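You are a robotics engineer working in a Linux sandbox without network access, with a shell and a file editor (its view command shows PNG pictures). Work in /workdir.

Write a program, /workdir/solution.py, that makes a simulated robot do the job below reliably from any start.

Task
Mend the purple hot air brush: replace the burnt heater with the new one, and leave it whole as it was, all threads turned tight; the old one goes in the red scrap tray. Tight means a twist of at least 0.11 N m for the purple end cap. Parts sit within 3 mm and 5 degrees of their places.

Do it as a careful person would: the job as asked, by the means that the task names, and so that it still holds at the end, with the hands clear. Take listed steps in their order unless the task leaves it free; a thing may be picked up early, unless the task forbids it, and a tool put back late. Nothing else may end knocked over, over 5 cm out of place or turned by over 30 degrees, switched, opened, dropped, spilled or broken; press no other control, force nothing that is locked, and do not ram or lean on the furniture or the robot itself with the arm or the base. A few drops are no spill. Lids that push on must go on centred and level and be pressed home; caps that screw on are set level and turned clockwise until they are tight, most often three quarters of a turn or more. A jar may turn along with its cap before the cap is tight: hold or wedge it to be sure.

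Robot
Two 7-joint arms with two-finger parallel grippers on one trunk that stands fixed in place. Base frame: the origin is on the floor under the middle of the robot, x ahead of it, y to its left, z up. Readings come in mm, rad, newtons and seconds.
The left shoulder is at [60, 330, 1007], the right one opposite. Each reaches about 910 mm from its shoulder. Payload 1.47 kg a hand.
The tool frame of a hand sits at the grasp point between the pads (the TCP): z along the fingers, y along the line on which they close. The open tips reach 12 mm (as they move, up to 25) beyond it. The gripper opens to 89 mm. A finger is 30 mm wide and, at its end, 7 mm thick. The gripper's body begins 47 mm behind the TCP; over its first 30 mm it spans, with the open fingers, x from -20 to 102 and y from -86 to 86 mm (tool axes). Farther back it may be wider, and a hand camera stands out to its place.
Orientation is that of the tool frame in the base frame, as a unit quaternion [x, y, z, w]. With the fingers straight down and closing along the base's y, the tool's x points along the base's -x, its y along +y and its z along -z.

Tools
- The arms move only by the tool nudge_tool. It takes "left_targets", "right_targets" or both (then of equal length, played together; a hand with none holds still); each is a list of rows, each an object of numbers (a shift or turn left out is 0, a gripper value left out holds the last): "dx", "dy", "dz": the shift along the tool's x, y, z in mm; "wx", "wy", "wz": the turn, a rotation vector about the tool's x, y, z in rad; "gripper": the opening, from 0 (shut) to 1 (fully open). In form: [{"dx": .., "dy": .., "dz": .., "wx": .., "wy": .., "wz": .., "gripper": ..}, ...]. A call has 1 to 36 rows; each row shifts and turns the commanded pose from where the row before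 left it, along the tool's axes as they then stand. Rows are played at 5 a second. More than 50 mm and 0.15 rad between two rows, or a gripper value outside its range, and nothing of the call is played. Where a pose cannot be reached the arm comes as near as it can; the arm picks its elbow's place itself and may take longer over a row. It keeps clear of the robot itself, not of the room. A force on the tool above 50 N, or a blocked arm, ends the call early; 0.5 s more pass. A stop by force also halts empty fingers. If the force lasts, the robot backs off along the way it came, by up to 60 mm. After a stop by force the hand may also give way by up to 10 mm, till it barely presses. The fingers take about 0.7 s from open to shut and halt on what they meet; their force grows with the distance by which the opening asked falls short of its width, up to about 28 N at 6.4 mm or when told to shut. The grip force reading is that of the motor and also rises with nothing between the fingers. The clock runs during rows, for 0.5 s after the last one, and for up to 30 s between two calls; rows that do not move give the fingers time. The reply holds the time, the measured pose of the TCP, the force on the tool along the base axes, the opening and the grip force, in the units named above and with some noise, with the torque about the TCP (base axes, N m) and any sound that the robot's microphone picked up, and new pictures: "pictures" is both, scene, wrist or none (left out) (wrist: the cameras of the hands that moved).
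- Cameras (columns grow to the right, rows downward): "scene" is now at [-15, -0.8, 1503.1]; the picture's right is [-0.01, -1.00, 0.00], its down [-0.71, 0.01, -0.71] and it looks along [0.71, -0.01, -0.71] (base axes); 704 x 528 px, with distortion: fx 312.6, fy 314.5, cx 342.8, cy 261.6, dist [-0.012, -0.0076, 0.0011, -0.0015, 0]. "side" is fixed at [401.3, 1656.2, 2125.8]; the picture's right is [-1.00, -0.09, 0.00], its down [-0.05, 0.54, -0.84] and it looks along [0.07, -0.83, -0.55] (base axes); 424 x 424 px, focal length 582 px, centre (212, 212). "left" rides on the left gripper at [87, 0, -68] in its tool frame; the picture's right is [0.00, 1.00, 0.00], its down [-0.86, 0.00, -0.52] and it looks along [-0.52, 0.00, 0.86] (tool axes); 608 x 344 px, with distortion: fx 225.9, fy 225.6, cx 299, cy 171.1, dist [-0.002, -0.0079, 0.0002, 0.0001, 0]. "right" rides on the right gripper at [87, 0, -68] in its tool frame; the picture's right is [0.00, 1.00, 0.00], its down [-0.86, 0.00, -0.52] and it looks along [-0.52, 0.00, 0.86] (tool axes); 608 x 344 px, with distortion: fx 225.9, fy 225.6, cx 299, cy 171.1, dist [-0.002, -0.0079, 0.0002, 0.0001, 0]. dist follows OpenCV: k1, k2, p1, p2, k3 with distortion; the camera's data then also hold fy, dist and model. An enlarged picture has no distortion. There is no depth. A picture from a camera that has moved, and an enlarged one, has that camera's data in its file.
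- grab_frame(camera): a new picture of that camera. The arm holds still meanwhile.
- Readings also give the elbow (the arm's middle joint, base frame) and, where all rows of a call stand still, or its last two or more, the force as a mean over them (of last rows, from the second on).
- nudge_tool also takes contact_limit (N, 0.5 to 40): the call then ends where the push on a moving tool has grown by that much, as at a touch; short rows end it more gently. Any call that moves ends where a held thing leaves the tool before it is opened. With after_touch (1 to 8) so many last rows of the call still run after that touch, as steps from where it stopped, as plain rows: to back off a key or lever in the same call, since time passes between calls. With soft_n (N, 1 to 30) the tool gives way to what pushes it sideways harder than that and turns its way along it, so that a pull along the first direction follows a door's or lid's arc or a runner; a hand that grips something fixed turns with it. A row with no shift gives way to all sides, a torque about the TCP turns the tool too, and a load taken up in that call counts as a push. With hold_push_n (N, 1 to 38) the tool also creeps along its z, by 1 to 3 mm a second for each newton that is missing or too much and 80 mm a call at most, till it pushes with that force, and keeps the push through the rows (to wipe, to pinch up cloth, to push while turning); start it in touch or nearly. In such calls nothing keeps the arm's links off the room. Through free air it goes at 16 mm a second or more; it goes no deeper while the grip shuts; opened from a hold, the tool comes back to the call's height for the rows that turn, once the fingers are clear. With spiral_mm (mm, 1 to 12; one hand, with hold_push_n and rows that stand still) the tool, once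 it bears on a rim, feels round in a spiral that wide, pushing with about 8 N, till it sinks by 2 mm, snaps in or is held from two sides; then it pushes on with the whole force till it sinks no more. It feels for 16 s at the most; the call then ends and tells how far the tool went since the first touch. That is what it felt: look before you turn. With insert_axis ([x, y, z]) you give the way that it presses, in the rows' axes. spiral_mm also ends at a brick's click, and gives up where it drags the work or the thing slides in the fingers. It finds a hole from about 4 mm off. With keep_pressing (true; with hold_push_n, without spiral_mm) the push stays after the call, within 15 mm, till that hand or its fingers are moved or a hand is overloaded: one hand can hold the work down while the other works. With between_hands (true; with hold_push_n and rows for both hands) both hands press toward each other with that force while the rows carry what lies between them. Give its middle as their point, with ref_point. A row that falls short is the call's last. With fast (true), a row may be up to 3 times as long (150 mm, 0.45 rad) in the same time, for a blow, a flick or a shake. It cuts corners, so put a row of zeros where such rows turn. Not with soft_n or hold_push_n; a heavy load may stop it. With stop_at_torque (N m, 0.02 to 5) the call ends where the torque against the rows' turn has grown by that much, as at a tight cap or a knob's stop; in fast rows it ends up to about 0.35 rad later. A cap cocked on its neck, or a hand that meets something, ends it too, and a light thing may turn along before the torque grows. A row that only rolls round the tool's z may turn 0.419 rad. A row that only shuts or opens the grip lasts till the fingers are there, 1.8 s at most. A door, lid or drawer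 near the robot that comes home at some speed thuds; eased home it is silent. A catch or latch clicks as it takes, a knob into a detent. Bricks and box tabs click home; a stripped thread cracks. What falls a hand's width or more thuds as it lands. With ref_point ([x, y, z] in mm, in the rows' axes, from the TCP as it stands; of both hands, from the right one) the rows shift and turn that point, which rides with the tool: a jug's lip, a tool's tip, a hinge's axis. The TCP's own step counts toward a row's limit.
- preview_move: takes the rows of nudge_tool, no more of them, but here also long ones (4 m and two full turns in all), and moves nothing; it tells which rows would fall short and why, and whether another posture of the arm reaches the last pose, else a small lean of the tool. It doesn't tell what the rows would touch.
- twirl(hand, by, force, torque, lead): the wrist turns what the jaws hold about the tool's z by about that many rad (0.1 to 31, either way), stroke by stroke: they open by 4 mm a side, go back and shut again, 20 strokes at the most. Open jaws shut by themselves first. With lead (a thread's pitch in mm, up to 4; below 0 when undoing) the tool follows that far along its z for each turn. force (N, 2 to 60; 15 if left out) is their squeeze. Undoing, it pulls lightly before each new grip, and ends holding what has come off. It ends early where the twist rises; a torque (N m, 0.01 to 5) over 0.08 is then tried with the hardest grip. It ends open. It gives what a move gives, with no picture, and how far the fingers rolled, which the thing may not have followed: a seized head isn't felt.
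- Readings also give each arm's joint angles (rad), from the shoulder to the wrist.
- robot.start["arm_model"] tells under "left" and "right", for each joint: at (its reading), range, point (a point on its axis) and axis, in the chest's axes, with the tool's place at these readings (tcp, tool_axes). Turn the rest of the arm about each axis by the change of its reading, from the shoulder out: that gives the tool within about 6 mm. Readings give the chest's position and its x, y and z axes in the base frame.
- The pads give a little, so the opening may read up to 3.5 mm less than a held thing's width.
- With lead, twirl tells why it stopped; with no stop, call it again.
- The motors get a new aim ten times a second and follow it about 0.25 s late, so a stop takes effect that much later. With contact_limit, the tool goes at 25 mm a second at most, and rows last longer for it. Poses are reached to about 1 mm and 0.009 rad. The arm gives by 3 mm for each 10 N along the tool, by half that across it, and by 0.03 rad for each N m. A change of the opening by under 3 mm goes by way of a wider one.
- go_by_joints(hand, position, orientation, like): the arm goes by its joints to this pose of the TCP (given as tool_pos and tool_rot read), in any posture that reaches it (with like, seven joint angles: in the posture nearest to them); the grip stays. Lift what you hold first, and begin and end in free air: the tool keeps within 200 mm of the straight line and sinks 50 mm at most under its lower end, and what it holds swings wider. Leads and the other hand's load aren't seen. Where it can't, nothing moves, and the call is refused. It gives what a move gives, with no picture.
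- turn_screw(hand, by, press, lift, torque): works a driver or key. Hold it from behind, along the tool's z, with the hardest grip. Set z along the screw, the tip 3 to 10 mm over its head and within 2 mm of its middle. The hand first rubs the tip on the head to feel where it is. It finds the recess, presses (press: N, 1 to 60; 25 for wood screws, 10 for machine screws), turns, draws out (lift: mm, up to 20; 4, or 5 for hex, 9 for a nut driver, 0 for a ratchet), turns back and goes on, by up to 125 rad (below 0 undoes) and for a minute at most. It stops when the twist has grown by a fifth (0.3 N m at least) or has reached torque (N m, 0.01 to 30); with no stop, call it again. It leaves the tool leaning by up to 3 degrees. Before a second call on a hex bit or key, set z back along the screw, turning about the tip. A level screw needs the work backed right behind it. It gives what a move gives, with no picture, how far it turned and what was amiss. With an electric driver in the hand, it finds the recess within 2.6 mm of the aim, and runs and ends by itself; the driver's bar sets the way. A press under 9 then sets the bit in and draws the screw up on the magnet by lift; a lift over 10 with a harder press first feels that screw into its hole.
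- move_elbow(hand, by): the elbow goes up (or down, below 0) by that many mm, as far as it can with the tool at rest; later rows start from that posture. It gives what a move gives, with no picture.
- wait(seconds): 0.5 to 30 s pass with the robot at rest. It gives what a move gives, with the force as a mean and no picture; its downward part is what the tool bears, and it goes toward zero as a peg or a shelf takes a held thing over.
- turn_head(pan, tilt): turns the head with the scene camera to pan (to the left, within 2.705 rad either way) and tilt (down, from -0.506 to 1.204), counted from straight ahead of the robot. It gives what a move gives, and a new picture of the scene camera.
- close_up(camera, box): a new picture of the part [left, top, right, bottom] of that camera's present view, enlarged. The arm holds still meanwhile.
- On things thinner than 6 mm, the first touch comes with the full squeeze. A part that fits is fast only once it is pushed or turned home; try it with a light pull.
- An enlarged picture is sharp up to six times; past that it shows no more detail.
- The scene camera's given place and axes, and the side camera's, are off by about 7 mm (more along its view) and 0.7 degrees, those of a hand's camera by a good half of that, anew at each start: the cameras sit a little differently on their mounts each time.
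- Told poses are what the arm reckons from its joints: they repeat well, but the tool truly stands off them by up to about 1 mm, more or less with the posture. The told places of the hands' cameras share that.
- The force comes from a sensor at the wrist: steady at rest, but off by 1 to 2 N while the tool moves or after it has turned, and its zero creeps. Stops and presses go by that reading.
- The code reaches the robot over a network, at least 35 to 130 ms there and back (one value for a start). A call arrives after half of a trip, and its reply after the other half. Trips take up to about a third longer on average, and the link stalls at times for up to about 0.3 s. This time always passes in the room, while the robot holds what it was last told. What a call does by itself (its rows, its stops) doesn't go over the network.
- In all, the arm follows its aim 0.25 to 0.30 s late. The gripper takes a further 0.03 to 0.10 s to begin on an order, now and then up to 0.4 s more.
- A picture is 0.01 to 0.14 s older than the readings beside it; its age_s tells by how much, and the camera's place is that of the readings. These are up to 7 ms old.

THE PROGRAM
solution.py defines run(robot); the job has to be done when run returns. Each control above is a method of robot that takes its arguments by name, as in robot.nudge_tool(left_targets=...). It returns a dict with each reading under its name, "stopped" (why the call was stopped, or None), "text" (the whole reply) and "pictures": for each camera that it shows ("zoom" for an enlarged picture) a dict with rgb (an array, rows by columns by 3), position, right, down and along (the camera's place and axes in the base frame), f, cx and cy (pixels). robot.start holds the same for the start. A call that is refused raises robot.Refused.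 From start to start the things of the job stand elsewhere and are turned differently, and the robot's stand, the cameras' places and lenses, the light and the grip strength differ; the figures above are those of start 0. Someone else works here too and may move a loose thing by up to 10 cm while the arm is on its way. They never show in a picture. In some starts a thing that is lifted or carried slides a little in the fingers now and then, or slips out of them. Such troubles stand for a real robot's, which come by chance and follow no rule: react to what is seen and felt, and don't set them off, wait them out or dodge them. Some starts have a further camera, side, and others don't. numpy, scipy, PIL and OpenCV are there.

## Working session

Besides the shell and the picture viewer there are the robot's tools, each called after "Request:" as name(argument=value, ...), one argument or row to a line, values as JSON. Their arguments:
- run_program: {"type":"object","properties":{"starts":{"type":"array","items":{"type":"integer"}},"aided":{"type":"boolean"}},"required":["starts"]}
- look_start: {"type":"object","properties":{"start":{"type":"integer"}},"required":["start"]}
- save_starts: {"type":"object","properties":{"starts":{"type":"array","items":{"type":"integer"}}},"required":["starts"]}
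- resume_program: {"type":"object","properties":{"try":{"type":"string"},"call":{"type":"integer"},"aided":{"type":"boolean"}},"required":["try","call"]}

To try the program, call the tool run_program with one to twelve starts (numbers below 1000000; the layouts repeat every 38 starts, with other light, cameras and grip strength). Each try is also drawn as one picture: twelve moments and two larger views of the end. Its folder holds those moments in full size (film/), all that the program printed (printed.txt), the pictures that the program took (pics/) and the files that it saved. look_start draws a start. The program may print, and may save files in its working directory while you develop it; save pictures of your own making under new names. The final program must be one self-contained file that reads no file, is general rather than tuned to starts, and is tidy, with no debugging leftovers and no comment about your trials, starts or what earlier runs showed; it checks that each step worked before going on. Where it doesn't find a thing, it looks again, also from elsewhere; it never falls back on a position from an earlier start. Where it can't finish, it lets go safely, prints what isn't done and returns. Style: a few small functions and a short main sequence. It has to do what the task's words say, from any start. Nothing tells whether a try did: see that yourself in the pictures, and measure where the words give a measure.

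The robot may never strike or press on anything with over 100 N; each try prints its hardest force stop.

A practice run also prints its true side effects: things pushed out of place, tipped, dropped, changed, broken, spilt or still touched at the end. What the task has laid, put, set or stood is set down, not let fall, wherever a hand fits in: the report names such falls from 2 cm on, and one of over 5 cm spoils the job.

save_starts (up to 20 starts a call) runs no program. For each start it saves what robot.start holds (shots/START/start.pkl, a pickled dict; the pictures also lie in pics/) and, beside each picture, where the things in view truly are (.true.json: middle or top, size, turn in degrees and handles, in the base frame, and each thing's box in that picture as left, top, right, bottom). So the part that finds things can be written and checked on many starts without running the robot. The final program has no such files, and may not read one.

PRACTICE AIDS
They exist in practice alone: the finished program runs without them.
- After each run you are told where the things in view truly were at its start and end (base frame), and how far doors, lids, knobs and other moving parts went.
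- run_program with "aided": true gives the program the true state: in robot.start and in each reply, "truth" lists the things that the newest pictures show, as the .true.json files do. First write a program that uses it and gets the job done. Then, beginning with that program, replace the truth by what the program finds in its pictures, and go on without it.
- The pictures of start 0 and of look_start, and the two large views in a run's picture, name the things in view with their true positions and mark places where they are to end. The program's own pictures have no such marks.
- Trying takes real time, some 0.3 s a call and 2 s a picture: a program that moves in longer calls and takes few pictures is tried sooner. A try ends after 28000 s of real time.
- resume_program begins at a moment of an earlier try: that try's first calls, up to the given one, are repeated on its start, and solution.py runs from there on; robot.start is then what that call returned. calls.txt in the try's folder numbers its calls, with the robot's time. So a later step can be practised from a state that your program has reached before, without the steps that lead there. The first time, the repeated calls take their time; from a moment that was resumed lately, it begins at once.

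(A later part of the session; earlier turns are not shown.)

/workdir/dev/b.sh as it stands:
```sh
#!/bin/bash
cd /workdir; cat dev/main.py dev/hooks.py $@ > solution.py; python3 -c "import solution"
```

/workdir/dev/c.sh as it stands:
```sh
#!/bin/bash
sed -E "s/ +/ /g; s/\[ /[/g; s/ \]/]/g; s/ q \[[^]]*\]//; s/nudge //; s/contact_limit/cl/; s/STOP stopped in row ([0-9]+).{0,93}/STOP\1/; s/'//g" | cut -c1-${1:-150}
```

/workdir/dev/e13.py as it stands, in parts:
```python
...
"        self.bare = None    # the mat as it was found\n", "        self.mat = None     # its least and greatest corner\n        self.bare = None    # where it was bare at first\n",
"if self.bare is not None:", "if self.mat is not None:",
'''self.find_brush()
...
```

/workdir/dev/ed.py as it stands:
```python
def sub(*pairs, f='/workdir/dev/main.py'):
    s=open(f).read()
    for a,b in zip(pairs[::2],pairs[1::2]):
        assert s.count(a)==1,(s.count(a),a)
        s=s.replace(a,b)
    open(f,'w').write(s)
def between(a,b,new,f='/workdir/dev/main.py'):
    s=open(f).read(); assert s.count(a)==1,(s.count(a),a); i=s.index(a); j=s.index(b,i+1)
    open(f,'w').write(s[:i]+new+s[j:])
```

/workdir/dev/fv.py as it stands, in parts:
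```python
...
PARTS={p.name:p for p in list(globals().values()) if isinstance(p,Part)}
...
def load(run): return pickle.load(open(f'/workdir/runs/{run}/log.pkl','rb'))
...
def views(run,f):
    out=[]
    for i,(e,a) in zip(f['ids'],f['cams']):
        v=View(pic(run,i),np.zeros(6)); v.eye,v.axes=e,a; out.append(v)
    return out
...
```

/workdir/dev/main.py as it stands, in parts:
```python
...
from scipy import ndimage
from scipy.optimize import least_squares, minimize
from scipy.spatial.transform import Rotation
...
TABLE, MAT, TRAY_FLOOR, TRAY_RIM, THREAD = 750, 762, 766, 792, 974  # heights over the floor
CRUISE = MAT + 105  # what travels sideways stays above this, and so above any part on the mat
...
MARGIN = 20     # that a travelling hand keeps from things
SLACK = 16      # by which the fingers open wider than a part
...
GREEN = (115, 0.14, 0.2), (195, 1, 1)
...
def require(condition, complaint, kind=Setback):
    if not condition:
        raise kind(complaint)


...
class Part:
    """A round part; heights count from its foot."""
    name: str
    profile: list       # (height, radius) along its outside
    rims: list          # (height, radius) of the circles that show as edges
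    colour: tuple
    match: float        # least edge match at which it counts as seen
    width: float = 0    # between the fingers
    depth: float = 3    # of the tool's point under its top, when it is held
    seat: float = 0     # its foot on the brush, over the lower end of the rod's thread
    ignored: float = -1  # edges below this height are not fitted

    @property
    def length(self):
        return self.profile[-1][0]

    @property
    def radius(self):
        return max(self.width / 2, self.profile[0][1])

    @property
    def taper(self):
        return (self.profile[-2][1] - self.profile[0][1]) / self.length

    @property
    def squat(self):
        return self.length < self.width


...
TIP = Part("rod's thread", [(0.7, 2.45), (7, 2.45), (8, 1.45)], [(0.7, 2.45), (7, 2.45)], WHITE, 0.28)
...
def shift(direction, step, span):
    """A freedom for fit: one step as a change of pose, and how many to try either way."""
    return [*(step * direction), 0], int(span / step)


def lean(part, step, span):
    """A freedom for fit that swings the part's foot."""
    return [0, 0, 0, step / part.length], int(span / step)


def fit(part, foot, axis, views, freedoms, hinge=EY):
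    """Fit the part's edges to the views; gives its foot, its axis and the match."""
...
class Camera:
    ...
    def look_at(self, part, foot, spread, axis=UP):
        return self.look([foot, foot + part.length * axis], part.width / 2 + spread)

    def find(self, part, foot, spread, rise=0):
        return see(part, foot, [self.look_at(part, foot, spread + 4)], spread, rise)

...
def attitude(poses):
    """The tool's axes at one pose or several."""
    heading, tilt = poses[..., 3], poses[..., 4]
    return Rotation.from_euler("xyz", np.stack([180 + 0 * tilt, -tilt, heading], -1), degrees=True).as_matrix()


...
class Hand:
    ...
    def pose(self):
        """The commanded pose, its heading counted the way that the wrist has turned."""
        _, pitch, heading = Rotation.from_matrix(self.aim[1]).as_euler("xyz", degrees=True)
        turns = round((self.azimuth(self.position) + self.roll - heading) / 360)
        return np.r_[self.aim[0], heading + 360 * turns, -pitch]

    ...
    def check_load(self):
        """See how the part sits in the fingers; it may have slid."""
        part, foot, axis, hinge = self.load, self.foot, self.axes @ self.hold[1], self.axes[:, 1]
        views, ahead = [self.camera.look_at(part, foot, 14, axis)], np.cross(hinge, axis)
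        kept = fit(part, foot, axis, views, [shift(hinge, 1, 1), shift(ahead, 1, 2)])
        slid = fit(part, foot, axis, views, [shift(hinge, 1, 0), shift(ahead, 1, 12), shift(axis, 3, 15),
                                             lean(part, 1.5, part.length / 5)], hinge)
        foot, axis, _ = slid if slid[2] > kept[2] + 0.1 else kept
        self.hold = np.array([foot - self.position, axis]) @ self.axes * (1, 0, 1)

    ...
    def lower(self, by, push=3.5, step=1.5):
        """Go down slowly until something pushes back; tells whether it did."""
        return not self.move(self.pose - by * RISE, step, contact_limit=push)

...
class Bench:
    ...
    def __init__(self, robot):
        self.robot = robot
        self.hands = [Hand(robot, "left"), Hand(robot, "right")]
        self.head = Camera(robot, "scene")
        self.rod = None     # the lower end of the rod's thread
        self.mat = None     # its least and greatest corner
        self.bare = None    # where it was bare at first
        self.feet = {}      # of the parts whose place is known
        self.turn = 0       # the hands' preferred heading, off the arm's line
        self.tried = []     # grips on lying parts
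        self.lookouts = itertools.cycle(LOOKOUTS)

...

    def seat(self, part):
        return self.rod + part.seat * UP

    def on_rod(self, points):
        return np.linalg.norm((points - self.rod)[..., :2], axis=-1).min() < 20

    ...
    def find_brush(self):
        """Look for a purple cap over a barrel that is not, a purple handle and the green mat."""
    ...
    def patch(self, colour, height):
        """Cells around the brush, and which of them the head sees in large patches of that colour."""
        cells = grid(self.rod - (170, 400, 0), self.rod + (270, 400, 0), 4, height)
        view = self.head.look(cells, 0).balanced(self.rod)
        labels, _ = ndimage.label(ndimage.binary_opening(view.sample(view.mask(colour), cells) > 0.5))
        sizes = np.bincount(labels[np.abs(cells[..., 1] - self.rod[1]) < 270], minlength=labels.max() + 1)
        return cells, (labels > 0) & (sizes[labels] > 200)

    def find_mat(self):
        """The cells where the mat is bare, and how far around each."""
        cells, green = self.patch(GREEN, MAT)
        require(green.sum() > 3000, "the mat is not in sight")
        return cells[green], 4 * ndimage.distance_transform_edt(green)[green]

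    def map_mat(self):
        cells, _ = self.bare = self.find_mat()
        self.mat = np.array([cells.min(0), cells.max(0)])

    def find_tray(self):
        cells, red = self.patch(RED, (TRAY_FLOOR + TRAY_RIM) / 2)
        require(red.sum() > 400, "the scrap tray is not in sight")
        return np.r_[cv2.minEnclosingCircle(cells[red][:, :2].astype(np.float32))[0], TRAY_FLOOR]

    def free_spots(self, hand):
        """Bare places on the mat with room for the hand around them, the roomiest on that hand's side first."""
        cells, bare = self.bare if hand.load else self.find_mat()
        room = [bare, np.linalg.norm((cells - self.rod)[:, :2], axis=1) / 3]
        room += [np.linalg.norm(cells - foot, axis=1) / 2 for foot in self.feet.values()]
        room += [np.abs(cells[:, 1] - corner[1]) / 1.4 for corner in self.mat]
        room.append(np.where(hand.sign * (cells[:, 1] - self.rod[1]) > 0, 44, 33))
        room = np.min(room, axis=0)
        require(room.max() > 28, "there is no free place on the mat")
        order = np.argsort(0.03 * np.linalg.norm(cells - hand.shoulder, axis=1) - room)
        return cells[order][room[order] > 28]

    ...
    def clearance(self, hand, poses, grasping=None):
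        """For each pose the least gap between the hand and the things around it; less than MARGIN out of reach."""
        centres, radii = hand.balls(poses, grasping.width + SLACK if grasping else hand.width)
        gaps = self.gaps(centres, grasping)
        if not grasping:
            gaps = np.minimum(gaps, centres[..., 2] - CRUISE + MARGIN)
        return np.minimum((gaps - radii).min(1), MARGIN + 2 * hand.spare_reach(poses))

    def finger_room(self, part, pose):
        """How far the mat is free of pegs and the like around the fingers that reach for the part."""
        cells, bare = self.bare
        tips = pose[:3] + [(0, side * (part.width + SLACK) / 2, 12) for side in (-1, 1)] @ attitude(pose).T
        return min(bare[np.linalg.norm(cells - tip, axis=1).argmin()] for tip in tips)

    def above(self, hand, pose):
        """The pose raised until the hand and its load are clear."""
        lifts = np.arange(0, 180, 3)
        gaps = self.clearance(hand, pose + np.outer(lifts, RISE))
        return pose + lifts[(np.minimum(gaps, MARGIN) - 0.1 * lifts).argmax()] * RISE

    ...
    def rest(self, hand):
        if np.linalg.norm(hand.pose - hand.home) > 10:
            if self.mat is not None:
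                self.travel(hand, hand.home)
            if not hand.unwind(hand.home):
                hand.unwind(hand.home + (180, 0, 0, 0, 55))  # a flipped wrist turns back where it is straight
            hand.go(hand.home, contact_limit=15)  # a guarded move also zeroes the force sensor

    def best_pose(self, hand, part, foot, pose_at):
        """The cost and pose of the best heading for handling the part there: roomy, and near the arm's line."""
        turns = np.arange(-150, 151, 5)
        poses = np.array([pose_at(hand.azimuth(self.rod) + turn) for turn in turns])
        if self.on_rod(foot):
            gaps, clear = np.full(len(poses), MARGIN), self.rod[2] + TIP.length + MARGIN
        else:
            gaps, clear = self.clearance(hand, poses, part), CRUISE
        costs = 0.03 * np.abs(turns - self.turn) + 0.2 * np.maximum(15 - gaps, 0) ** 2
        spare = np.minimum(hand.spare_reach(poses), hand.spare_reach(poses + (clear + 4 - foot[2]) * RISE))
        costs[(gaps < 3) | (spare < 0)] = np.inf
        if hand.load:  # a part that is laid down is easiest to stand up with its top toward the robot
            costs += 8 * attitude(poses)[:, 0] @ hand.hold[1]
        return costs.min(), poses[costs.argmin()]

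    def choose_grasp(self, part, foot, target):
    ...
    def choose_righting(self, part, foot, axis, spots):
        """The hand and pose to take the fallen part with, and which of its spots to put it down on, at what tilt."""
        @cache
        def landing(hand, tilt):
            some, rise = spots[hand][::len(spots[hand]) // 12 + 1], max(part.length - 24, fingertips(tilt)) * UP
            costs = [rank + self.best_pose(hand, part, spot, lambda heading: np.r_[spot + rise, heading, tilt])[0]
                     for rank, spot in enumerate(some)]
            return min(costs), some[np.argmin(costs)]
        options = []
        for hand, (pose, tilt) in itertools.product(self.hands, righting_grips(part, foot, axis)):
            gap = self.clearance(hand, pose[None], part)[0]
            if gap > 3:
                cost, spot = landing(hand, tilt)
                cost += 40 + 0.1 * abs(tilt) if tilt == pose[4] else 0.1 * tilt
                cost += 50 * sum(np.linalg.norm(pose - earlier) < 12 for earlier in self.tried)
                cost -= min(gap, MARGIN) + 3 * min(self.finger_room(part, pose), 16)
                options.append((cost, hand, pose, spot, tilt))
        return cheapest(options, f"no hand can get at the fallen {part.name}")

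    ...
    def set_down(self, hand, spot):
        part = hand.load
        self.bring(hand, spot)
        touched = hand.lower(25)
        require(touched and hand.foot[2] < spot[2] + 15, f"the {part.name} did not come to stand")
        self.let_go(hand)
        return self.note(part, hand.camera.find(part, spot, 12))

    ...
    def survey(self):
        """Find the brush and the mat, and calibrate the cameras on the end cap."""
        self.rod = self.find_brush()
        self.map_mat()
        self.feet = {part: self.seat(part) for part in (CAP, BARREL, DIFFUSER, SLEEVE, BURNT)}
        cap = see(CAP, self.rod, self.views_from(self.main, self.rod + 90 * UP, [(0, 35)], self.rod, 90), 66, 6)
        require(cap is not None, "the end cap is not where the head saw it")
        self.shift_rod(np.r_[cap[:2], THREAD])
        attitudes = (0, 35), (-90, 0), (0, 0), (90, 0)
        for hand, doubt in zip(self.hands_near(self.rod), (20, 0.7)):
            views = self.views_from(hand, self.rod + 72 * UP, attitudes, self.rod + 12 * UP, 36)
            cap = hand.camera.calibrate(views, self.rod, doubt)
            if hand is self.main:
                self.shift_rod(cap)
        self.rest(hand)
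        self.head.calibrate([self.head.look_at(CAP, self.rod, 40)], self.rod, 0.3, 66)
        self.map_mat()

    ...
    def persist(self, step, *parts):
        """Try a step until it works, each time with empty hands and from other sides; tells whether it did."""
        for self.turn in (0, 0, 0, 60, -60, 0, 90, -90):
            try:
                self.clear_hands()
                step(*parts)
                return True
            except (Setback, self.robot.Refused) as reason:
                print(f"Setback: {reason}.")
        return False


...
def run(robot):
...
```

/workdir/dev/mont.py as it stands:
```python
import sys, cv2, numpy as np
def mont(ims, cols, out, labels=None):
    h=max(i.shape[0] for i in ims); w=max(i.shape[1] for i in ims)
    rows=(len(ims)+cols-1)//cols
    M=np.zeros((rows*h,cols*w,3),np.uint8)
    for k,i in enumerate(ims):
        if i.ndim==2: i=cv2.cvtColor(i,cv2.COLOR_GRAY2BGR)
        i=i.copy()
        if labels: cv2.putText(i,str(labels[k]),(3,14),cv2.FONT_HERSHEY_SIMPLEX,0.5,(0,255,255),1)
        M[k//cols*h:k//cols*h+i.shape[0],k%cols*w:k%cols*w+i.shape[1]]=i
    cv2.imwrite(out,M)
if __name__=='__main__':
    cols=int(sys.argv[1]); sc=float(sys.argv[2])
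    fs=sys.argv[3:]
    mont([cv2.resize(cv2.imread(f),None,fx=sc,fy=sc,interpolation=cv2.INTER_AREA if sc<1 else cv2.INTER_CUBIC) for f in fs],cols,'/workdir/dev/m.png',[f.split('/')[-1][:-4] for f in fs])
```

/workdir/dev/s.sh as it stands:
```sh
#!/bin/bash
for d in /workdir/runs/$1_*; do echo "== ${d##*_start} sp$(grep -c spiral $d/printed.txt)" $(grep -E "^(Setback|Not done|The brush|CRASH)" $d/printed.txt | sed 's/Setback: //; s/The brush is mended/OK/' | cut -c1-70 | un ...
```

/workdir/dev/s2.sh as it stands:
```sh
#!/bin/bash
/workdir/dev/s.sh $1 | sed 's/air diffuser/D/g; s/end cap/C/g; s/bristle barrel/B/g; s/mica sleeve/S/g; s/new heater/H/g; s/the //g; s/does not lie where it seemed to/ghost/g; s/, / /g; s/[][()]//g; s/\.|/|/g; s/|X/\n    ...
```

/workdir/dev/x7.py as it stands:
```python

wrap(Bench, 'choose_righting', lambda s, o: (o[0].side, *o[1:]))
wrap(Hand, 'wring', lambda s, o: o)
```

Request:
run_program(
  starts=[421,423,425,427,428,429,430,431,432,433,435,437],
  aided=true,
)

```text
start 421: the program ran to its end; ended at 880 s after 485 calls; force stops 0; side effects: none; picture: runs/035_start421/film.png
truly, at the start (base frame, mm): bristle barrel middle [620.0, 40.0, 924.0], turned -90.0 degrees; new heater middle [604.0, -32.0, 800.0], turned -106.0 degrees; purple end cap middle [620.0, 40.0, 987.0], turned -90.0 degrees; scrap top [725.0, -180.0, 766.0], turned -90.0 degrees
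truly, at the end (base frame, mm): bristle barrel middle [620.0, 41.0, 931.0], turned 2.0 degrees; new heater middle [620.0, 41.0, 919.0], turned -150.0 degrees; purple end cap middle [620.0, 41.0, 993.0], turned 21.0 degrees; burnt heater middle [731.0, -182.0, 804.0], turned -173.0 degrees; scrap top [725.0, -180.0, 766.0], turned -90.0 degrees

start 423: the program ran to its end; ended at 764 s after 407 calls; force stops 0; side effects: none; picture: runs/035_start423/film.png
truly, at the start (base frame, mm): bristle barrel middle [570.0, 140.0, 924.0], turned -90.0 degrees; new heater middle [619.0, 209.0, 800.0], turned -84.0 degrees; purple end cap middle [570.0, 140.0, 987.0], turned -90.0 degrees; scrap top [602.0, -42.0, 766.0], turned -155.0 degrees; purple brush handle middle [569.0, 140.0, 872.0], turned -90.0 degrees
truly, at the end (base frame, mm): bristle barrel middle [570.0, 140.0, 931.0], turned -87.0 degrees; new heater middle [570.0, 141.0, 919.0], turned -58.0 degrees; purple end cap middle [570.0, 142.0, 993.0], turned 26.0 degrees; burnt heater middle [599.0, -47.0, 804.0], turned -180.0 degrees; scrap top [601.0, -42.0, 766.0], turned -155.0 degrees; brush leaflet middle [618.0, -410.0, 883.0], turned -75.0 degrees

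start 425: the program ran to its end; ended at 848 s after 462 calls; force stops 0; side effects: none; picture: runs/035_start425/film.png
truly, at the start (base frame, mm): bristle barrel middle [570.0, 90.0, 924.0], turned -90.0 degrees; new heater middle [495.0, 146.0, 800.0], turned 102.0 degrees; purple end cap middle [570.0, 90.0, 987.0], turned -90.0 degrees; scrap top [624.0, -101.0, 766.0], turned 92.0 degrees; purple brush handle middle [569.0, 90.0, 872.0], turned -90.0 degrees
truly, at the end (base frame, mm): bristle barrel middle [569.0, 88.0, 930.0], turned -91.0 degrees; new heater middle [570.0, 89.0, 919.0], turned 101.0 degrees; purple end cap middle [570.0, 89.0, 993.0], turned 12.0 degrees; burnt heater middle [621.0, -103.0, 804.0], turned -176.0 degrees; scrap top [624.0, -101.0, 766.0], turned 93.0 degrees; brush leaflet middle [620.0, -468.0, 883.0], turned -76.0 degrees

start 427: the program ran to its end; ended at 758 s after 402 calls; force stops 0; side effects: none; picture: runs/035_start427/film.png
truly, at the start (base frame, mm): bristle barrel middle [570.0, 140.0, 924.0], turned -90.0 degrees; new heater middle [579.0, -75.0, 800.0], turned -23.0 degrees; purple end cap middle [570.0, 140.0, 987.0], turned -90.0 degrees; scrap top [675.0, -80.0, 766.0], turned -90.0 degrees
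truly, at the end (base frame, mm): bristle barrel middle [567.0, 140.0, 931.0], turned -92.0 degrees; new heater middle [568.0, 140.0, 919.0], turned -23.0 degrees; purple end cap middle [568.0, 140.0, 993.0], turned 30.0 degrees; burnt heater middle [668.0, -86.0, 804.0], turned 160.0 degrees; scrap top [675.0, -80.0, 766.0], turned -90.0 degrees; brush leaflet middle [656.0, -392.0, 883.0], turned -92.0 degrees

start 428: the program ran to its end; ended at 878 s after 469 calls; force stops 0; side effects: none; picture: runs/035_start428/film.png
truly, at the start (base frame, mm): bristle barrel middle [520.0, 90.0, 924.0], turned -90.0 degrees; new heater middle [363.0, -8.0, 759.0], turned -73.0 degrees; purple end cap middle [520.0, 90.0, 987.0], turned -90.0 degrees; scrap top [625.0, -130.0, 766.0], turned -90.0 degrees; purple brush handle middle [519.0, 90.0, 872.0], turned -90.0 degrees
truly, at the end (base frame, mm): bristle barrel middle [521.0, 90.0, 931.0], turned -89.0 degrees; new heater middle [521.0, 90.0, 919.0], turned 170.0 degrees; purple end cap middle [522.0, 91.0, 993.0], turned 28.0 degrees; burnt heater middle [627.0, -131.0, 804.0], turned 155.0 degrees; scrap top [625.0, -130.0, 766.0], turned -90.0 degrees; brush leaflet middle [618.0, -470.0, 883.0], turned -103.0 degrees

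start 429: the program ran to its end; ended at 754 s after 415 calls; force stops 0; side effects: none; picture: runs/035_start429/film.png
truly, at the start (base frame, mm): bristle barrel middle [670.0, 190.0, 924.0], turned -90.0 degrees; new heater middle [667.0, 258.0, 800.0], turned -45.0 degrees; purple end cap middle [670.0, 190.0, 987.0], turned -90.0 degrees; scrap top [775.0, -30.0, 766.0], turned -90.0 degrees
truly, at the end (base frame, mm): bristle barrel middle [670.0, 191.0, 930.0], turned -91.0 degrees; new heater middle [670.0, 190.0, 919.0], turned -20.0 degrees; purple end cap middle [670.0, 190.0, 993.0], turned 21.0 degrees; burnt heater middle [781.0, -30.0, 804.0], turned -165.0 degrees; scrap top [775.0, -30.0, 766.0], turned -90.0 degrees

start 430: the program ran to its end; ended at 735 s after 405 calls; force stops 0; side effects: none; picture: runs/035_start430/film.png
truly, at the start (base frame, mm): bristle barrel middle [620.0, 190.0, 924.0], turned -90.0 degrees; new heater middle [546.0, -1.0, 800.0], turned 136.0 degrees; purple end cap middle [620.0, 190.0, 987.0], turned -90.0 degrees; scrap top [665.0, 10.0, 766.0], turned -140.0 degrees
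truly, at the end (base frame, mm): bristle barrel middle [620.0, 191.0, 930.0], turned -90.0 degrees; new heater middle [620.0, 190.0, 919.0], turned 134.0 degrees; purple end cap middle [620.0, 191.0, 993.0], turned 25.0 degrees; burnt heater middle [667.0, 11.0, 804.0], turned -89.0 degrees; scrap top [665.0, 10.0, 766.0], turned -140.0 degrees

start 431: the program ran to its end; ended at 793 s after 432 calls; force stops 0; side effects: none; picture: runs/035_start431/film.png
truly, at the start (base frame, mm): bristle barrel middle [670.0, 90.0, 924.0], turned -90.0 degrees; new heater middle [717.0, 37.0, 800.0], turned -121.0 degrees; purple end cap middle [670.0, 90.0, 987.0], turned -90.0 degrees; scrap top [687.0, -125.0, 766.0], turned 131.0 degrees
truly, at the end (base frame, mm): bristle barrel middle [671.0, 92.0, 931.0], turned -85.0 degrees; new heater middle [671.0, 91.0, 919.0], turned 161.0 degrees; purple end cap middle [671.0, 91.0, 993.0], turned 24.0 degrees; burnt heater middle [685.0, -123.0, 804.0], turned -155.0 degrees; scrap top [687.0, -125.0, 766.0], turned 131.0 degrees

start 432: the program ran to its end; ended at 759 s after 413 calls; force stops 0; side effects: none; picture: runs/035_start432/film.png
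truly, at the start (base frame, mm): bristle barrel middle [520.0, 40.0, 924.0], turned -90.0 degrees; new heater middle [515.0, -35.0, 800.0], turned -158.0 degrees; purple end cap middle [520.0, 40.0, 987.0], turned -90.0 degrees; scrap top [625.0, -180.0, 766.0], turned -90.0 degrees; purple brush handle middle [519.0, 40.0, 872.0], turned -90.0 degrees
truly, at the end (base frame, mm): bristle barrel middle [518.0, 39.0, 931.0], turned -92.0 degrees; new heater middle [519.0, 40.0, 919.0], turned 146.0 degrees; purple end cap middle [519.0, 39.0, 993.0], turned 26.0 degrees; burnt heater middle [628.0, -185.0, 804.0], turned -170.0 degrees; scrap top [625.0, -180.0, 766.0], turned -90.0 degrees; brush leaflet middle [578.0, -563.0, 883.0], turned -83.0 degrees

start 433: the program ran to its end; ended at 771 s after 421 calls; force stops 0; side effects: none; picture: runs/035_start433/film.png
truly, at the start (base frame, mm): bristle barrel middle [670.0, 140.0, 924.0], turned -90.0 degrees; new heater middle [597.0, 107.0, 800.0], turned 95.0 degrees; purple end cap middle [670.0, 140.0, 987.0], turned -90.0 degrees; scrap top [726.0, -54.0, 766.0], turned 159.0 degrees
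truly, at the end (base frame, mm): bristle barrel middle [672.0, 144.0, 931.0], turned -85.0 degrees; new heater middle [671.0, 143.0, 919.0], turned 92.0 degrees; purple end cap middle [672.0, 144.0, 993.0], turned 27.0 degrees; burnt heater middle [729.0, -53.0, 804.0], turned -170.0 degrees; scrap top [726.0, -54.0, 766.0], turned 159.0 degrees

start 435: the program ran to its end; ended at 744 s after 417 calls; force stops 0; side effects: none; picture: runs/035_start435/film.png
truly, at the start (base frame, mm): bristle barrel middle [620.0, 140.0, 924.0], turned -90.0 degrees; new heater middle [676.0, 143.0, 800.0], turned -58.0 degrees; purple end cap middle [620.0, 140.0, 987.0], turned -90.0 degrees; scrap top [623.0, -61.0, 766.0], turned -79.0 degrees; purple brush handle middle [619.0, 140.0, 872.0], turned -90.0 degrees
truly, at the end (base frame, mm): bristle barrel middle [618.0, 140.0, 930.0], turned -91.0 degrees; new heater middle [619.0, 139.0, 919.0], turned -49.0 degrees; purple end cap middle [618.0, 138.0, 993.0], turned 26.0 degrees; burnt heater middle [625.0, -62.0, 804.0], turned 160.0 degrees; scrap top [623.0, -61.0, 766.0], turned -79.0 degrees

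start 437: the program ran to its end; ended at 754 s after 420 calls; force stops 0; side effects: none; picture: runs/035_start437/film.png
truly, at the start (base frame, mm): bristle barrel middle [620.0, 140.0, 924.0], turned -90.0 degrees; new heater middle [680.0, 79.0, 800.0], turned -32.0 degrees; purple end cap middle [620.0, 140.0, 987.0], turned -90.0 degrees; scrap top [725.0, -80.0, 766.0], turned -90.0 degrees
truly, at the end (base frame, mm): bristle barrel middle [619.0, 139.0, 931.0], turned -88.0 degrees; new heater middle [619.0, 139.0, 919.0], turned -113.0 degrees; purple end cap middle [619.0, 139.0, 993.0], turned 27.0 degrees; burnt heater middle [720.0, -77.0, 804.0], turned 170.0 degrees; scrap top [725.0, -80.0, 766.0], turned -90.0 degrees; brush leaflet middle [671.0, -458.0, 883.0], turned -100.0 degrees
```

```bash
cd /workdir/dev; cp main.py main_v8.py; ./s2.sh 035; cd ..; for d in runs/035_*; do echo -n "$(grep 'r wring' $d/printed.txt | cut -c10-13 | tr '\n' ' ')| "; done; ls runs/035_start421; tail -n 4 runs/035_start421/calls.txt | cut -c1-200
```

```text
== 421 sp0 6 B did not come to stand|C is not where it should be|OK|
== 423 sp0 OK|
== 425 sp0 C is not where it should be|2 left hand was stopped on its way|OK|
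== 427 sp0 OK|
== 428 sp0 OK|
== 429 sp0 OK|
== 430 sp0 OK|
== 431 sp1 OK|
== 432 sp0 OK|
== 433 sp0 OK|
== 435 sp0 OK|
== 437 sp0 C slipped out of fingers|OK|
0.0 0.2 | 0.0 0.22 | 0.0 0.18 | 0.17 | 0.0 0.23 | 0.25 | 0.21 | 0.0 0.21 | -0.0 0.24 | 0.0 0.22 | 0.0 0.22 | 0.0 0.27 | calls.txt
film
film.png
log.pkl
pics
printed.txt
solution.py
482 877.2 s nudge_tool
483 878.0 s nudge_tool
484 879.5 s go_by_joints
485 880.3 s nudge_tool
```

```bash
cd /workdir; f=runs/035_start421/printed.txt; grep -B13 -A12 -m1 "did not come" $f | dev/c.sh 150 | sed 's/bristle barrel/B/; s/ Tz [-0-9.]*//'; grep -E " f.*barrel.*k4" $f | dev/c.sh | sed 's/bristle barrel/B/' | sed -n 3,8p; echo; f=runs/035_start425/printed.txt; grep -B8 "was stopped" $f | dev/c.sh 150 | sed 's/ Tz [-0-9.]*//'
```

```text
 m[183.2] l n1 [619.5 39. 956.8 -27.3 19.8] F [-0.1 -0.1 0.1] w 47.6 
 m[184.8] l n5 {cl: 12} [619.5 39.3 964.8 -27.3 19.8] F [-0.2 -0.1 -1.] w 47.6 
 m[189.8] l n22 {cl: 12} [619.6 38.5 1072.6 -27.3 19.8] F [-0.2 -0.2 -0.7] w 47.6 
 r lift True
S[189.8] set_down []
 m[190.7] l n1 [619.5 38.2 1083.8 -27.3 19.6] F [0.2 0.1 -0.6] w 47.6 
 m[194.0] l n2 [642.1 54.6 1098.7 -35.1 19.2] F [-0.2 0.3 -0.9] w 47.6 
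 m[195.8] l n6 [645.4 215.8 947. -27.5 20.3] F [-0.2 -0.1 -0.5] w 47.6 
 f22 B l[28] k2 [646.2 215.1 867.2] d [-0.4 -0.2 -0.] lean 0.0 s 0.38 err [-0.2 -0.8 0.2] tilt 0 yaw -90.0
 f23 B l[28] k4 [645.8 215.4 867.4] d [-0.9 0.1 0.1] lean 0.4 s 0.38 err [-0.4 -0.6 0.4] tilt 0 yaw -90.0
 m[196.9] l n1 [646.7 216.1 947. -27.4 19.7] F [0.2 0.2 -0.3] w 47.6 
 m[201.5] l n25 {cl: 5} [646.6 215.1 875.2 -27.4 19.7] F [0.4 -0.1 1.1] w 47.2 STOP20 
 m[202.8] l n17 {cl: 3.5} [646.7 215.1 875.2 -27.4 19.7] F [-0.2 0.2 0.5] w 47.2 STOP4i 
Setback: the B did not come to stand.
 m[205.4] l n10 {cl: 6} [646.8 215.1 883.1 -27.4 19.7] F [0. 0. -0.8] w 47.2 
 m[206.2] l n1 {cl: 6} [646.8 215.1 883. -27.4 19.7] F [-0.1 -0.1 -0.6] w 47.2 
 r lift True
S[206.2] set_down []
 m[207.8] l n5 [646.6 215.7 949.6 -27.3 19.7] F [-0.1 0. -0.9] w 47.2 
 m[208.6] l n1 [645.8 216. 947.3 -27.3 19.7] F [0. -0.1 -0.5] w 47.2 
 f24 B l[29] k2 [645.1 215.2 867.5] d [-0.9 -0.7 0.] lean 0.0 s 0.16 err [-0.8 -0.8 33.5] tilt 0 yaw -87.0
 f25 B l[29] k4 [650.4 212.8 853.9] d [4.3 -3.1 -13.6] lean 2.2 s 0.20 err [6.2 -4.2 19.9] tilt 0 yaw -87.0
 m[209.7] l n1 [645.8 216. 946.9 -27.3 19.7] F [0. 0. -0.1] w 47.2 
 m[214.5] l n25 {cl: 5} [646.9 215.3 875.2 -27.9 20.1] F [-0.1 -0.4 0.5] w 47.2 STOP21 
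 m[215.7] l n17 {cl: 3.5} [647. 215.6 875.3 -27.8 20.2] F [0. 0.4 0.5] w 47.2 STOP3i 
Setback: the B did not come to stand.
 f27 B l[30] k4 [650.4 213.4 855.] d [4.3 -2.1 -12.4] lean 1.3 s 0.20 err [3.3 -1. 21.] tilt 0 yaw -87.0
 f29 B l[31] k4 [647.5 216.9 854.2] d [1. 0.4 -13.6] lean 1.4 s 0.22 err [1.3 0.8 20.1] tilt 0 yaw -27.0
 f31 B l[32] k4 [644.9 213.5 855.5] d [-0.6 -1.4 -11.5] lean 2.2 s 0.19 err [0.4 -7.5 22.5] tilt 1 yaw -147.0
 f33 B l[33] k4 [645.2 215.8 853.] d [-0.7 -0.4 -14.1] lean 7.0 s 0.27 err [8.7 -4.9 18.6] tilt 0 yaw -87.0
 f35 B l[34] k4 [645.3 213.1 850.1] d [-1.2 -2.6 -17.7] lean 5.6 s 0.37 err [1. 0.5 2.9] tilt 7 yaw 3.0
 f74 B l[79] k4 [622.8 36.6 1011.1] d [4.2 -2.9 2.9] lean 0.9 s 0.29 err [4.3 -2.1 2.1] tilt 0 yaw 2.0

 m[658.4] l n18 [570. 87.9 1051.7 34.6 -0.1] F [-0.8 -0.4 -1.] w 79.5 
 f69 rods thread l[80, 81] k3 [570.3 88.6 978.4] d [0. 0.2 -2.5] lean 0.0 s 0.52 
 r choose_grasp (left, array([578.2, 248.3, 790. , -25.3, 0.]))
 m[659.9] l n1 [569.9 87.8 1051.6 34.4 -0.1] F [-0.7 -0.4 -1.] w 49.6 
 m[664.3] l n3 [563.2 187.8 1011.8 23.9 6.7] F [-0.5 -0.1 -0.1] w 49.6 
 m[666.5] l n8 [578.2 247.5 895.5 -25.3 -0.2] F [-0.3 -0.5 -0.7] w 49.6 
 f70 end cap l[82] k2 [578. 247. 762.] d [-0.2 -1.3 0.] lean 0.0 s 0.37 err [1. -1. 0.5] tilt 0 yaw 28.0
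 m[672.4] l n27 {cl: 6} [578.7 247.8 801.7 -25.1 -0.2] F [0.3 0.5 0.5] w 49.3 STOP26 
Setback: the left hand was stopped on its way.
--
 m[689.6] l n18 [571.1 89. 1050.3 34.7 0.] F [0.1 -0.5 -1.] w 79.5 
 f71 rods thread l[83, 84] k3 [570.2 88.5 978.6] d [-0.1 -0.1 -1.8] lean 0.0 s 0.65 
 r choose_grasp (left, array([578. , 247. , 790. , -25.3, 0.]))
 m[691.0] l n1 [571.2 89.2 1050.1 35.1 -0.1] F [-0.3 -0.5 -0.6] w 49.6 
 m[694.3] l n3 [612.1 153.4 1007.7 25.9 9.1] F [-0.1 -0.4 -0.3] w 49.6 
 m[696.5] l n8 [577.9 246.4 894.7 -25.3 -0.1] F [-0.5 -0.9 -0.2] w 49.6 
 f72 end cap l[85] k2 [577.5 246.5 762.] d [-0.6 -0.5 0.] lean 0.0 s 0.38 err [0.5 -1.5 0.5] tilt 0 yaw 28.0
 m[702.3] l n27 {cl: 6} [577.8 247.9 801.8 -25.1 -0.2] F [-0.4 0.7 0.3] w 49.6 STOP26 
Setback: the left hand was stopped on its way.
```

```bash
cd /workdir/dev; python3 - <<'EOF'
from ed import *
between("    def finger_room(", "    def above(", '''    def clutter(self, part, poses):
        """A cost for each pose where the fingers that reach for the part come near a peg or the like on the mat."""
        tips = [poses[:, :2] + attitude(poses)[:, :2] @ (0, side * (part.width + SLACK) / 2, 12) for side in (-1, 1)]
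        return 3 * np.maximum(18 - self.bare(np.array(tips)).min(0), 0)

''')
sub("cost -= min(gap, MARGIN) + 3 * min(self.finger_room(part, pose), 16)", "cost += self.clutter(part, pose[None])[0] - min(gap, MARGIN)",
'''        cells, _ = self.bare = self.find_mat()
        self.mat = np.array([cells.min(0), cells.max(0)])
''', '''        cells, bare = self.first_map = self.find_mat()
        self.mat = np.array([cells.min(0), cells.max(0)])
        self.bare = NearestNDInterpolator(cells[:, :2], bare)
''',
"        self.bare = None    # where it was bare at first\n", "        self.bare = None    # tells how far it was bare at first around a point\n        self.first_map = None\n",
"from scipy.optimize", "from scipy.interpolate import NearestNDInterpolator\nfrom scipy.optimize",
'''        if self.on_rod(foot):
            gaps, clear = np.full(len(poses), MARGIN), self.rod[2] + TIP.length + MARGIN
        else:
            gaps, clear = self.clearance(hand, poses, part), CRUISE
        costs = 0.03 * np.abs(turns - self.turn) + 0.2 * np.maximum(15 - gaps, 0) ** 2
''', '''        costs = 0.03 * np.abs(turns - self.turn)
        if self.on_rod(foot):
            gaps, clear = np.full(len(poses), MARGIN), self.rod[2] + TIP.length + MARGIN
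        else:
            gaps, clear = self.clearance(hand, poses, part), CRUISE
            costs += 0.2 * np.maximum(15 - gaps, 0) ** 2 + part.squat * self.clutter(part, poses)
''',
'''        slid = fit(part, foot, axis, views, [shift(hinge, 1, 0), shift(ahead, 1, 12), shift(axis, 3, 15),
                                             lean(part, 1.5, part.length / 5)], hinge)
''', '''        freedoms = [shift(hinge, 1, 0), shift(ahead, 1, 12), shift(axis, 3, 14 + part.depth / 2),
                    lean(part, 1.5, part.length / 5)]
        slid = fit(part, foot - 0.9 * part.depth * axis, axis, views, freedoms, hinge)
''',
"[self.camera.look_at(part, foot, 14, axis)], np.cross(hinge, axis)", "[self.camera.look_at(part, foot, 14, axis)], np.cross(hinge, axis)",
'''        touched = hand.lower(25)
        require(touched and hand.foot[2] < spot[2] + 15, f"the {part.name} did not come to stand")
''', '''        stands = hand.lower(25) and (hand.foot[2] < spot[2] + 15 or hand.camera.find(part, spot, 5) is not None)
        require(stands, f"the {part.name} did not come to stand")
''')
EOF
cat > t25.py <<'EOF'
from fv import *
import os
from multiprocessing import Pool
def work(run):
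    L=load(run); out=[]
    for k,f in enumerate(L['fits']):
        if len(f['ids'])!=1 or len(f['freedoms'])!=4 or abs(f['hinge'][2])>.5 or f['part']!='bristle barrel': continue
        vs=views(run,f); part=PARTS[f['part']]; tr=vs[0].picture['truth'].get(part.name)
        foot,axis,hinge=f['foot'],f['axis'],f['hinge']; ahead=np.cross(hinge,axis); kept=L['fits'][k-1]['out']
        fr=[shift(hinge, 1, 0), shift(ahead, 1, 12), shift(axis, 3, 14 + part.depth / 2), lean(part, 1.5, part.length / 5)]
        s=fit(part, foot - 0.9 * part.depth * axis, axis, vs, fr, hinge)
        e=lambda o:(o[0]+o[1]*50-tr['centre']).round(0)
        if s[2]>kept[2]+.05 or np.abs(e(kept)).max()>3: out.append(f"{run[9:]} f{k} kept {kept[2]:.2f} {e(kept)} slid {s[2]:.2f} {e(s)}")
    return out
if __name__=='__main__':
    with Pool(6) as p:
        for o in p.map(work,[os.path.basename(d) for d in sorted(glob.glob('/workdir/runs/03[15]_*'))]+['033_start355']):
            if o: print('\n'.join(o))
EOF
python3 t25.py | sed -E 's/ +/ /g'
```

```text
114 f22 kept 0.32 [ 2. -1. 4.] slid 0.35 [ 3. -2. 2.]
268 f65 kept 0.35 [-0. -2. 0.] slid 0.40 [ 2. -3. 1.]
421 f25 kept 0.16 [-1. -1. 34.] slid 0.42 [ 0. -1. 1.]
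421 f27 kept 0.15 [ 2. -2. 33.] slid 0.42 [ 4. -2. 2.]
421 f29 kept 0.13 [ 3. 1. 34.] slid 0.40 [-1. -1. 0.]
421 f31 kept 0.14 [ 1. -6. 34.] slid 0.42 [ 1. -0. -0.]
421 f33 kept 0.15 [ 4. -2. 33.] slid 0.43 [ 0. -0. -0.]
421 f35 kept 0.21 [ 5. 6. 21.] slid 0.42 [2. 2. 3.]
355 f24 kept 0.13 [-2. 2. 37.] slid 0.42 [ 1. 1. -0.]
355 f26 kept 0.13 [-1. 2. 37.] slid 0.42 [ 1. 1. -1.]
```

```bash
cd /workdir/dev; python3 - <<'EOF'
from ed import *
between("    def find_mat(", "    def find_tray(", '''    def find_mat(self):
        """A map of the mat's bare cells, with how far it is bare around each."""
        cells, green = self.patch(GREEN, MAT)
        require(green.sum() > 3000, "the mat is not in sight")
        return NearestNDInterpolator(cells[green], 4 * ndimage.distance_transform_edt(green)[green])

''')
between("        self.mat = None ", "        self.feet = {} ", "        self.bare = None    # the map of the mat as it was found\n")
sub('''        cells, bare = self.bare if hand.load else self.find_mat()
        room = [bare, ''', '''        bare = self.bare if hand.load else self.find_mat()  # an arm at work hides the mat
        cells = bare.points
        room = [bare.values, ''',
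'''    def seat(self, part):
''', '''    @property
    def mat(self):
        """Its least and greatest corner."""
        return np.array([self.bare.tree.mins, self.bare.tree.maxes])

    def seat(self, part):
''',
"if self.mat is not None:", "if self.bare is not None:",
'''self.find_brush()
        self.map_mat()''', '''self.find_brush()
        self.bare = self.find_mat()''',
'''66)
        self.map_mat()''', '''66)
        self.bare = self.find_mat()''',
"poses[:, :2] + attitude(poses)[:, :2] @ (0, side", "poses[:, :3] + attitude(poses) @ (0, side",
"(0, 0, 0, 60, -60, 0, 90, -90)", "(0, 0, 0, 60, -60, 0, 90, -90, 30, -30)")
EOF
python3 -m pyflakes main.py 2>&1 | head; awk 'length>120' main.py; ./b.sh dev/x7.py; wc -l main.py
```

```text
python3.13: No module named pyflakes
1104 main.py
```

Request:
run_program(
  starts=[20,21,22,23,24,25,26,27,456,457,458,460],
)

```text
start 20: the program ran to its end; ended at 1235 s after 634 calls; force stops 0; side effects: none; picture: runs/036_start20/film.png
truly, at the start (base frame, mm): bristle barrel middle [520.0, -10.0, 924.0], turned -90.0 degrees; new heater middle [457.0, -59.0, 800.0], turned 36.0 degrees; purple end cap middle [520.0, -10.0, 987.0], turned -90.0 degrees; scrap top [454.0, -220.0, 766.0], turned 20.0 degrees; red scrap tray middle [454.0, -220.0, 777.0], turned 20.0 degrees; purple brush handle middle [519.0, -10.0, 872.0], turned -90.0 degrees
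truly, at the end (base frame, mm): mica sleeve middle [520.0, -10.0, 921.0], turned -90.0 degrees; air diffuser middle [520.0, -10.0, 967.0], turned -90.0 degrees; bristle barrel middle [669.0, -142.0, 787.0], turned 161.0 degrees; new heater middle [457.0, -59.0, 800.0], turned 36.0 degrees; purple end cap middle [566.0, -157.0, 774.0], turned 45.0 degrees; scrap top [454.0, -220.0, 766.0], turned 20.0 degrees; red scrap tray middle [454.0, -220.0, 777.0], turned 20.0 degrees; wooden linen sorter middle [575.0, 485.0, 766.0], turned -90.0 degrees

start 21: the program ran to its end; ended at 818 s after 443 calls; force stops 0; side effects: none; picture: runs/036_start21/film.png
truly, at the start (base frame, mm): bristle barrel middle [620.0, 140.0, 924.0], turned -90.0 degrees; new heater middle [533.0, 17.0, 800.0], turned 41.0 degrees; purple end cap middle [620.0, 140.0, 987.0], turned -90.0 degrees; scrap top [725.0, -80.0, 766.0], turned -90.0 degrees
truly, at the end (base frame, mm): bristle barrel middle [619.0, 139.0, 931.0], turned -82.0 degrees; new heater middle [620.0, 140.0, 919.0], turned 40.0 degrees; purple end cap middle [619.0, 140.0, 993.0], turned 22.0 degrees; burnt heater middle [724.0, -82.0, 804.0], turned 172.0 degrees; scrap top [725.0, -80.0, 766.0], turned -90.0 degrees

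start 22: the program ran to its end; ended at 751 s after 409 calls; force stops 0; side effects: none; picture: runs/036_start22/film.png
truly, at the start (base frame, mm): bristle barrel middle [520.0, 190.0, 924.0], turned -90.0 degrees; new heater middle [594.0, 170.0, 800.0], turned 54.0 degrees; purple end cap middle [520.0, 190.0, 987.0], turned -90.0 degrees; scrap top [625.0, -30.0, 766.0], turned -90.0 degrees
truly, at the end (base frame, mm): bristle barrel middle [520.0, 191.0, 931.0], turned -90.0 degrees; new heater middle [520.0, 191.0, 919.0], turned 173.0 degrees; purple end cap middle [520.0, 191.0, 993.0], turned 23.0 degrees; burnt heater middle [628.0, -30.0, 804.0], turned 160.0 degrees; scrap top [625.0, -30.0, 766.0], turned -90.0 degrees; purple brush handle middle [519.0, 190.0, 879.0], turned -91.0 degrees; brush leaflet middle [635.0, -343.0, 883.0], turned -94.0 degrees

start 23: the program ran to its end; ended at 741 s after 402 calls; force stops 0; side effects: none; picture: runs/036_start23/film.png
truly, at the start (base frame, mm): bristle barrel middle [520.0, 140.0, 924.0], turned -90.0 degrees; new heater middle [452.0, -40.0, 800.0], turned -112.0 degrees; purple end cap middle [520.0, 140.0, 987.0], turned -90.0 degrees; scrap top [577.0, 14.0, 766.0], turned -168.0 degrees; purple brush handle middle [519.0, 140.0, 872.0], turned -90.0 degrees; red scrap tray middle [577.0, 14.0, 777.0], turned -168.0 degrees
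truly, at the end (base frame, mm): bristle barrel middle [519.0, 139.0, 931.0], turned -91.0 degrees; new heater middle [520.0, 139.0, 919.0], turned -101.0 degrees; purple end cap middle [520.0, 139.0, 993.0], turned 29.0 degrees; burnt heater middle [575.0, 8.0, 804.0], turned -91.0 degrees; scrap top [577.0, 14.0, 766.0], turned -168.0 degrees; brush leaflet middle [545.0, -458.0, 883.0], turned -77.0 degrees

start 24: the program ran to its end; ended at 738 s after 407 calls; force stops 0; side effects: none; picture: runs/036_start24/film.png
truly, at the start (base frame, mm): bristle barrel middle [620.0, 90.0, 924.0], turned -90.0 degrees; new heater middle [511.0, -70.0, 788.0], turned 146.0 degrees; purple end cap middle [620.0, 90.0, 987.0], turned -90.0 degrees; scrap top [725.0, -130.0, 766.0], turned -90.0 degrees
truly, at the end (base frame, mm): bristle barrel middle [619.0, 91.0, 930.0], turned -90.0 degrees; new heater middle [620.0, 90.0, 919.0], turned 145.0 degrees; purple end cap middle [619.0, 90.0, 993.0], turned 23.0 degrees; burnt heater middle [728.0, -129.0, 804.0], turned 175.0 degrees; scrap top [725.0, -130.0, 766.0], turned -90.0 degrees

start 25: the program ran to its end; ended at 772 s after 411 calls; force stops 0; side effects: none; picture: runs/036_start25/film.png
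truly, at the start (base frame, mm): bristle barrel middle [620.0, 90.0, 924.0], turned -90.0 degrees; new heater middle [701.0, 141.0, 800.0], turned 119.0 degrees; purple end cap middle [620.0, 90.0, 987.0], turned -90.0 degrees; scrap top [687.0, -16.0, 766.0], turned 92.0 degrees
truly, at the end (base frame, mm): bristle barrel middle [617.0, 89.0, 931.0], turned -85.0 degrees; new heater middle [618.0, 89.0, 919.0], turned 109.0 degrees; purple end cap middle [617.0, 88.0, 993.0], turned 23.0 degrees; burnt heater middle [690.0, -17.0, 804.0], turned -120.0 degrees; scrap top [687.0, -16.0, 766.0], turned 92.0 degrees; brush leaflet middle [668.0, -482.0, 883.0], turned -107.0 degrees

start 26: the program ran to its end; ended at 770 s after 418 calls; force stops 0; side effects: none; picture: runs/036_start26/film.png
truly, at the start (base frame, mm): bristle barrel middle [670.0, 140.0, 924.0], turned -90.0 degrees; new heater middle [635.0, 207.0, 800.0], turned 164.0 degrees; purple end cap middle [670.0, 140.0, 987.0], turned -90.0 degrees; scrap top [775.0, -80.0, 766.0], turned -90.0 degrees
truly, at the end (base frame, mm): bristle barrel middle [668.0, 138.0, 931.0], turned -90.0 degrees; new heater middle [669.0, 139.0, 919.0], turned 163.0 degrees; purple end cap middle [669.0, 139.0, 993.0], turned 19.0 degrees; burnt heater middle [775.0, -79.0, 804.0], turned -165.0 degrees; scrap top [775.0, -80.0, 766.0], turned -90.0 degrees

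start 27: the program ran to its end; ended at 827 s after 441 calls; force stops 0; side effects: none; picture: runs/036_start27/film.png
truly, at the start (base frame, mm): bristle barrel middle [520.0, 90.0, 924.0], turned -90.0 degrees; new heater middle [605.0, 32.0, 800.0], turned -30.0 degrees; purple end cap middle [520.0, 90.0, 987.0], turned -90.0 degrees; scrap top [625.0, -130.0, 766.0], turned -90.0 degrees
truly, at the end (base frame, mm): bristle barrel middle [520.0, 92.0, 931.0], turned -93.0 degrees; new heater middle [520.0, 91.0, 919.0], turned -109.0 degrees; purple end cap middle [521.0, 92.0, 993.0], turned 24.0 degrees; burnt heater middle [626.0, -133.0, 804.0], turned 155.0 degrees; scrap top [625.0, -130.0, 766.0], turned -90.0 degrees; brush leaflet middle [635.0, -487.0, 883.0], turned -91.0 degrees

start 456: the program ran to its end; ended at 766 s after 411 calls; force stops 0; side effects: none; picture: runs/036_start456/film.png
truly, at the start (base frame, mm): bristle barrel middle [570.0, 90.0, 924.0], turned -90.0 degrees; new heater middle [644.0, 48.0, 800.0], turned 112.0 degrees; purple end cap middle [570.0, 90.0, 987.0], turned -90.0 degrees; scrap top [675.0, -130.0, 766.0], turned -90.0 degrees
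truly, at the end (base frame, mm): bristle barrel middle [570.0, 90.0, 931.0], turned -89.0 degrees; new heater middle [570.0, 91.0, 919.0], turned 7.0 degrees; purple end cap middle [569.0, 91.0, 993.0], turned 23.0 degrees; burnt heater middle [678.0, -132.0, 804.0], turned 165.0 degrees; scrap top [675.0, -130.0, 766.0], turned -90.0 degrees

start 457: the program ran to its end; ended at 762 s after 417 calls; force stops 0; side effects: none; picture: runs/036_start457/film.png
truly, at the start (base frame, mm): bristle barrel middle [620.0, 140.0, 924.0], turned -90.0 degrees; new heater middle [557.0, 11.0, 800.0], turned 168.0 degrees; purple end cap middle [620.0, 140.0, 987.0], turned -90.0 degrees; scrap top [725.0, -80.0, 766.0], turned -90.0 degrees
truly, at the end (base frame, mm): bristle barrel middle [620.0, 142.0, 931.0], turned -90.0 degrees; new heater middle [620.0, 141.0, 919.0], turned 166.0 degrees; purple end cap middle [620.0, 142.0, 993.0], turned 21.0 degrees; burnt heater middle [723.0, -79.0, 804.0], turned 170.0 degrees; scrap top [725.0, -80.0, 766.0], turned -90.0 degrees; brush leaflet middle [665.0, -446.0, 883.0], turned -71.0 degrees

start 458: the program ran to its end; ended at 813 s after 450 calls; force stops 0; side effects: none; picture: runs/036_start458/film.png
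truly, at the start (base frame, mm): bristle barrel middle [620.0, 90.0, 924.0], turned -90.0 degrees; new heater middle [570.0, 8.0, 800.0], turned -144.0 degrees; purple end cap middle [620.0, 90.0, 987.0], turned -90.0 degrees; scrap top [671.0, -98.0, 766.0], turned -7.0 degrees
truly, at the end (base frame, mm): bristle barrel middle [620.0, 92.0, 931.0], turned -84.0 degrees; new heater middle [620.0, 91.0, 919.0], turned -144.0 degrees; purple end cap middle [620.0, 91.0, 993.0], turned 26.0 degrees; burnt heater middle [672.0, -97.0, 804.0], turned -160.0 degrees; scrap top [671.0, -98.0, 766.0], turned -7.0 degrees; brush leaflet middle [655.0, -496.0, 883.0], turned -85.0 degrees

start 460: the program ran to its end; ended at 764 s after 416 calls; force stops 0; side effects: none; picture: runs/036_start460/film.png
truly, at the start (base frame, mm): bristle barrel middle [620.0, 140.0, 924.0], turned -90.0 degrees; new heater middle [588.0, -36.0, 800.0], turned -5.0 degrees; purple end cap middle [620.0, 140.0, 987.0], turned -90.0 degrees; scrap top [725.0, -80.0, 766.0], turned -90.0 degrees
truly, at the end (base frame, mm): bristle barrel middle [622.0, 140.0, 931.0], turned -91.0 degrees; new heater middle [621.0, 141.0, 919.0], turned -6.0 degrees; purple end cap middle [622.0, 141.0, 993.0], turned 23.0 degrees; burnt heater middle [725.0, -84.0, 804.0], turned 175.0 degrees; scrap top [725.0, -80.0, 766.0], turned -90.0 degrees; brush leaflet middle [661.0, -460.0, 883.0], turned -80.0 degrees
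```

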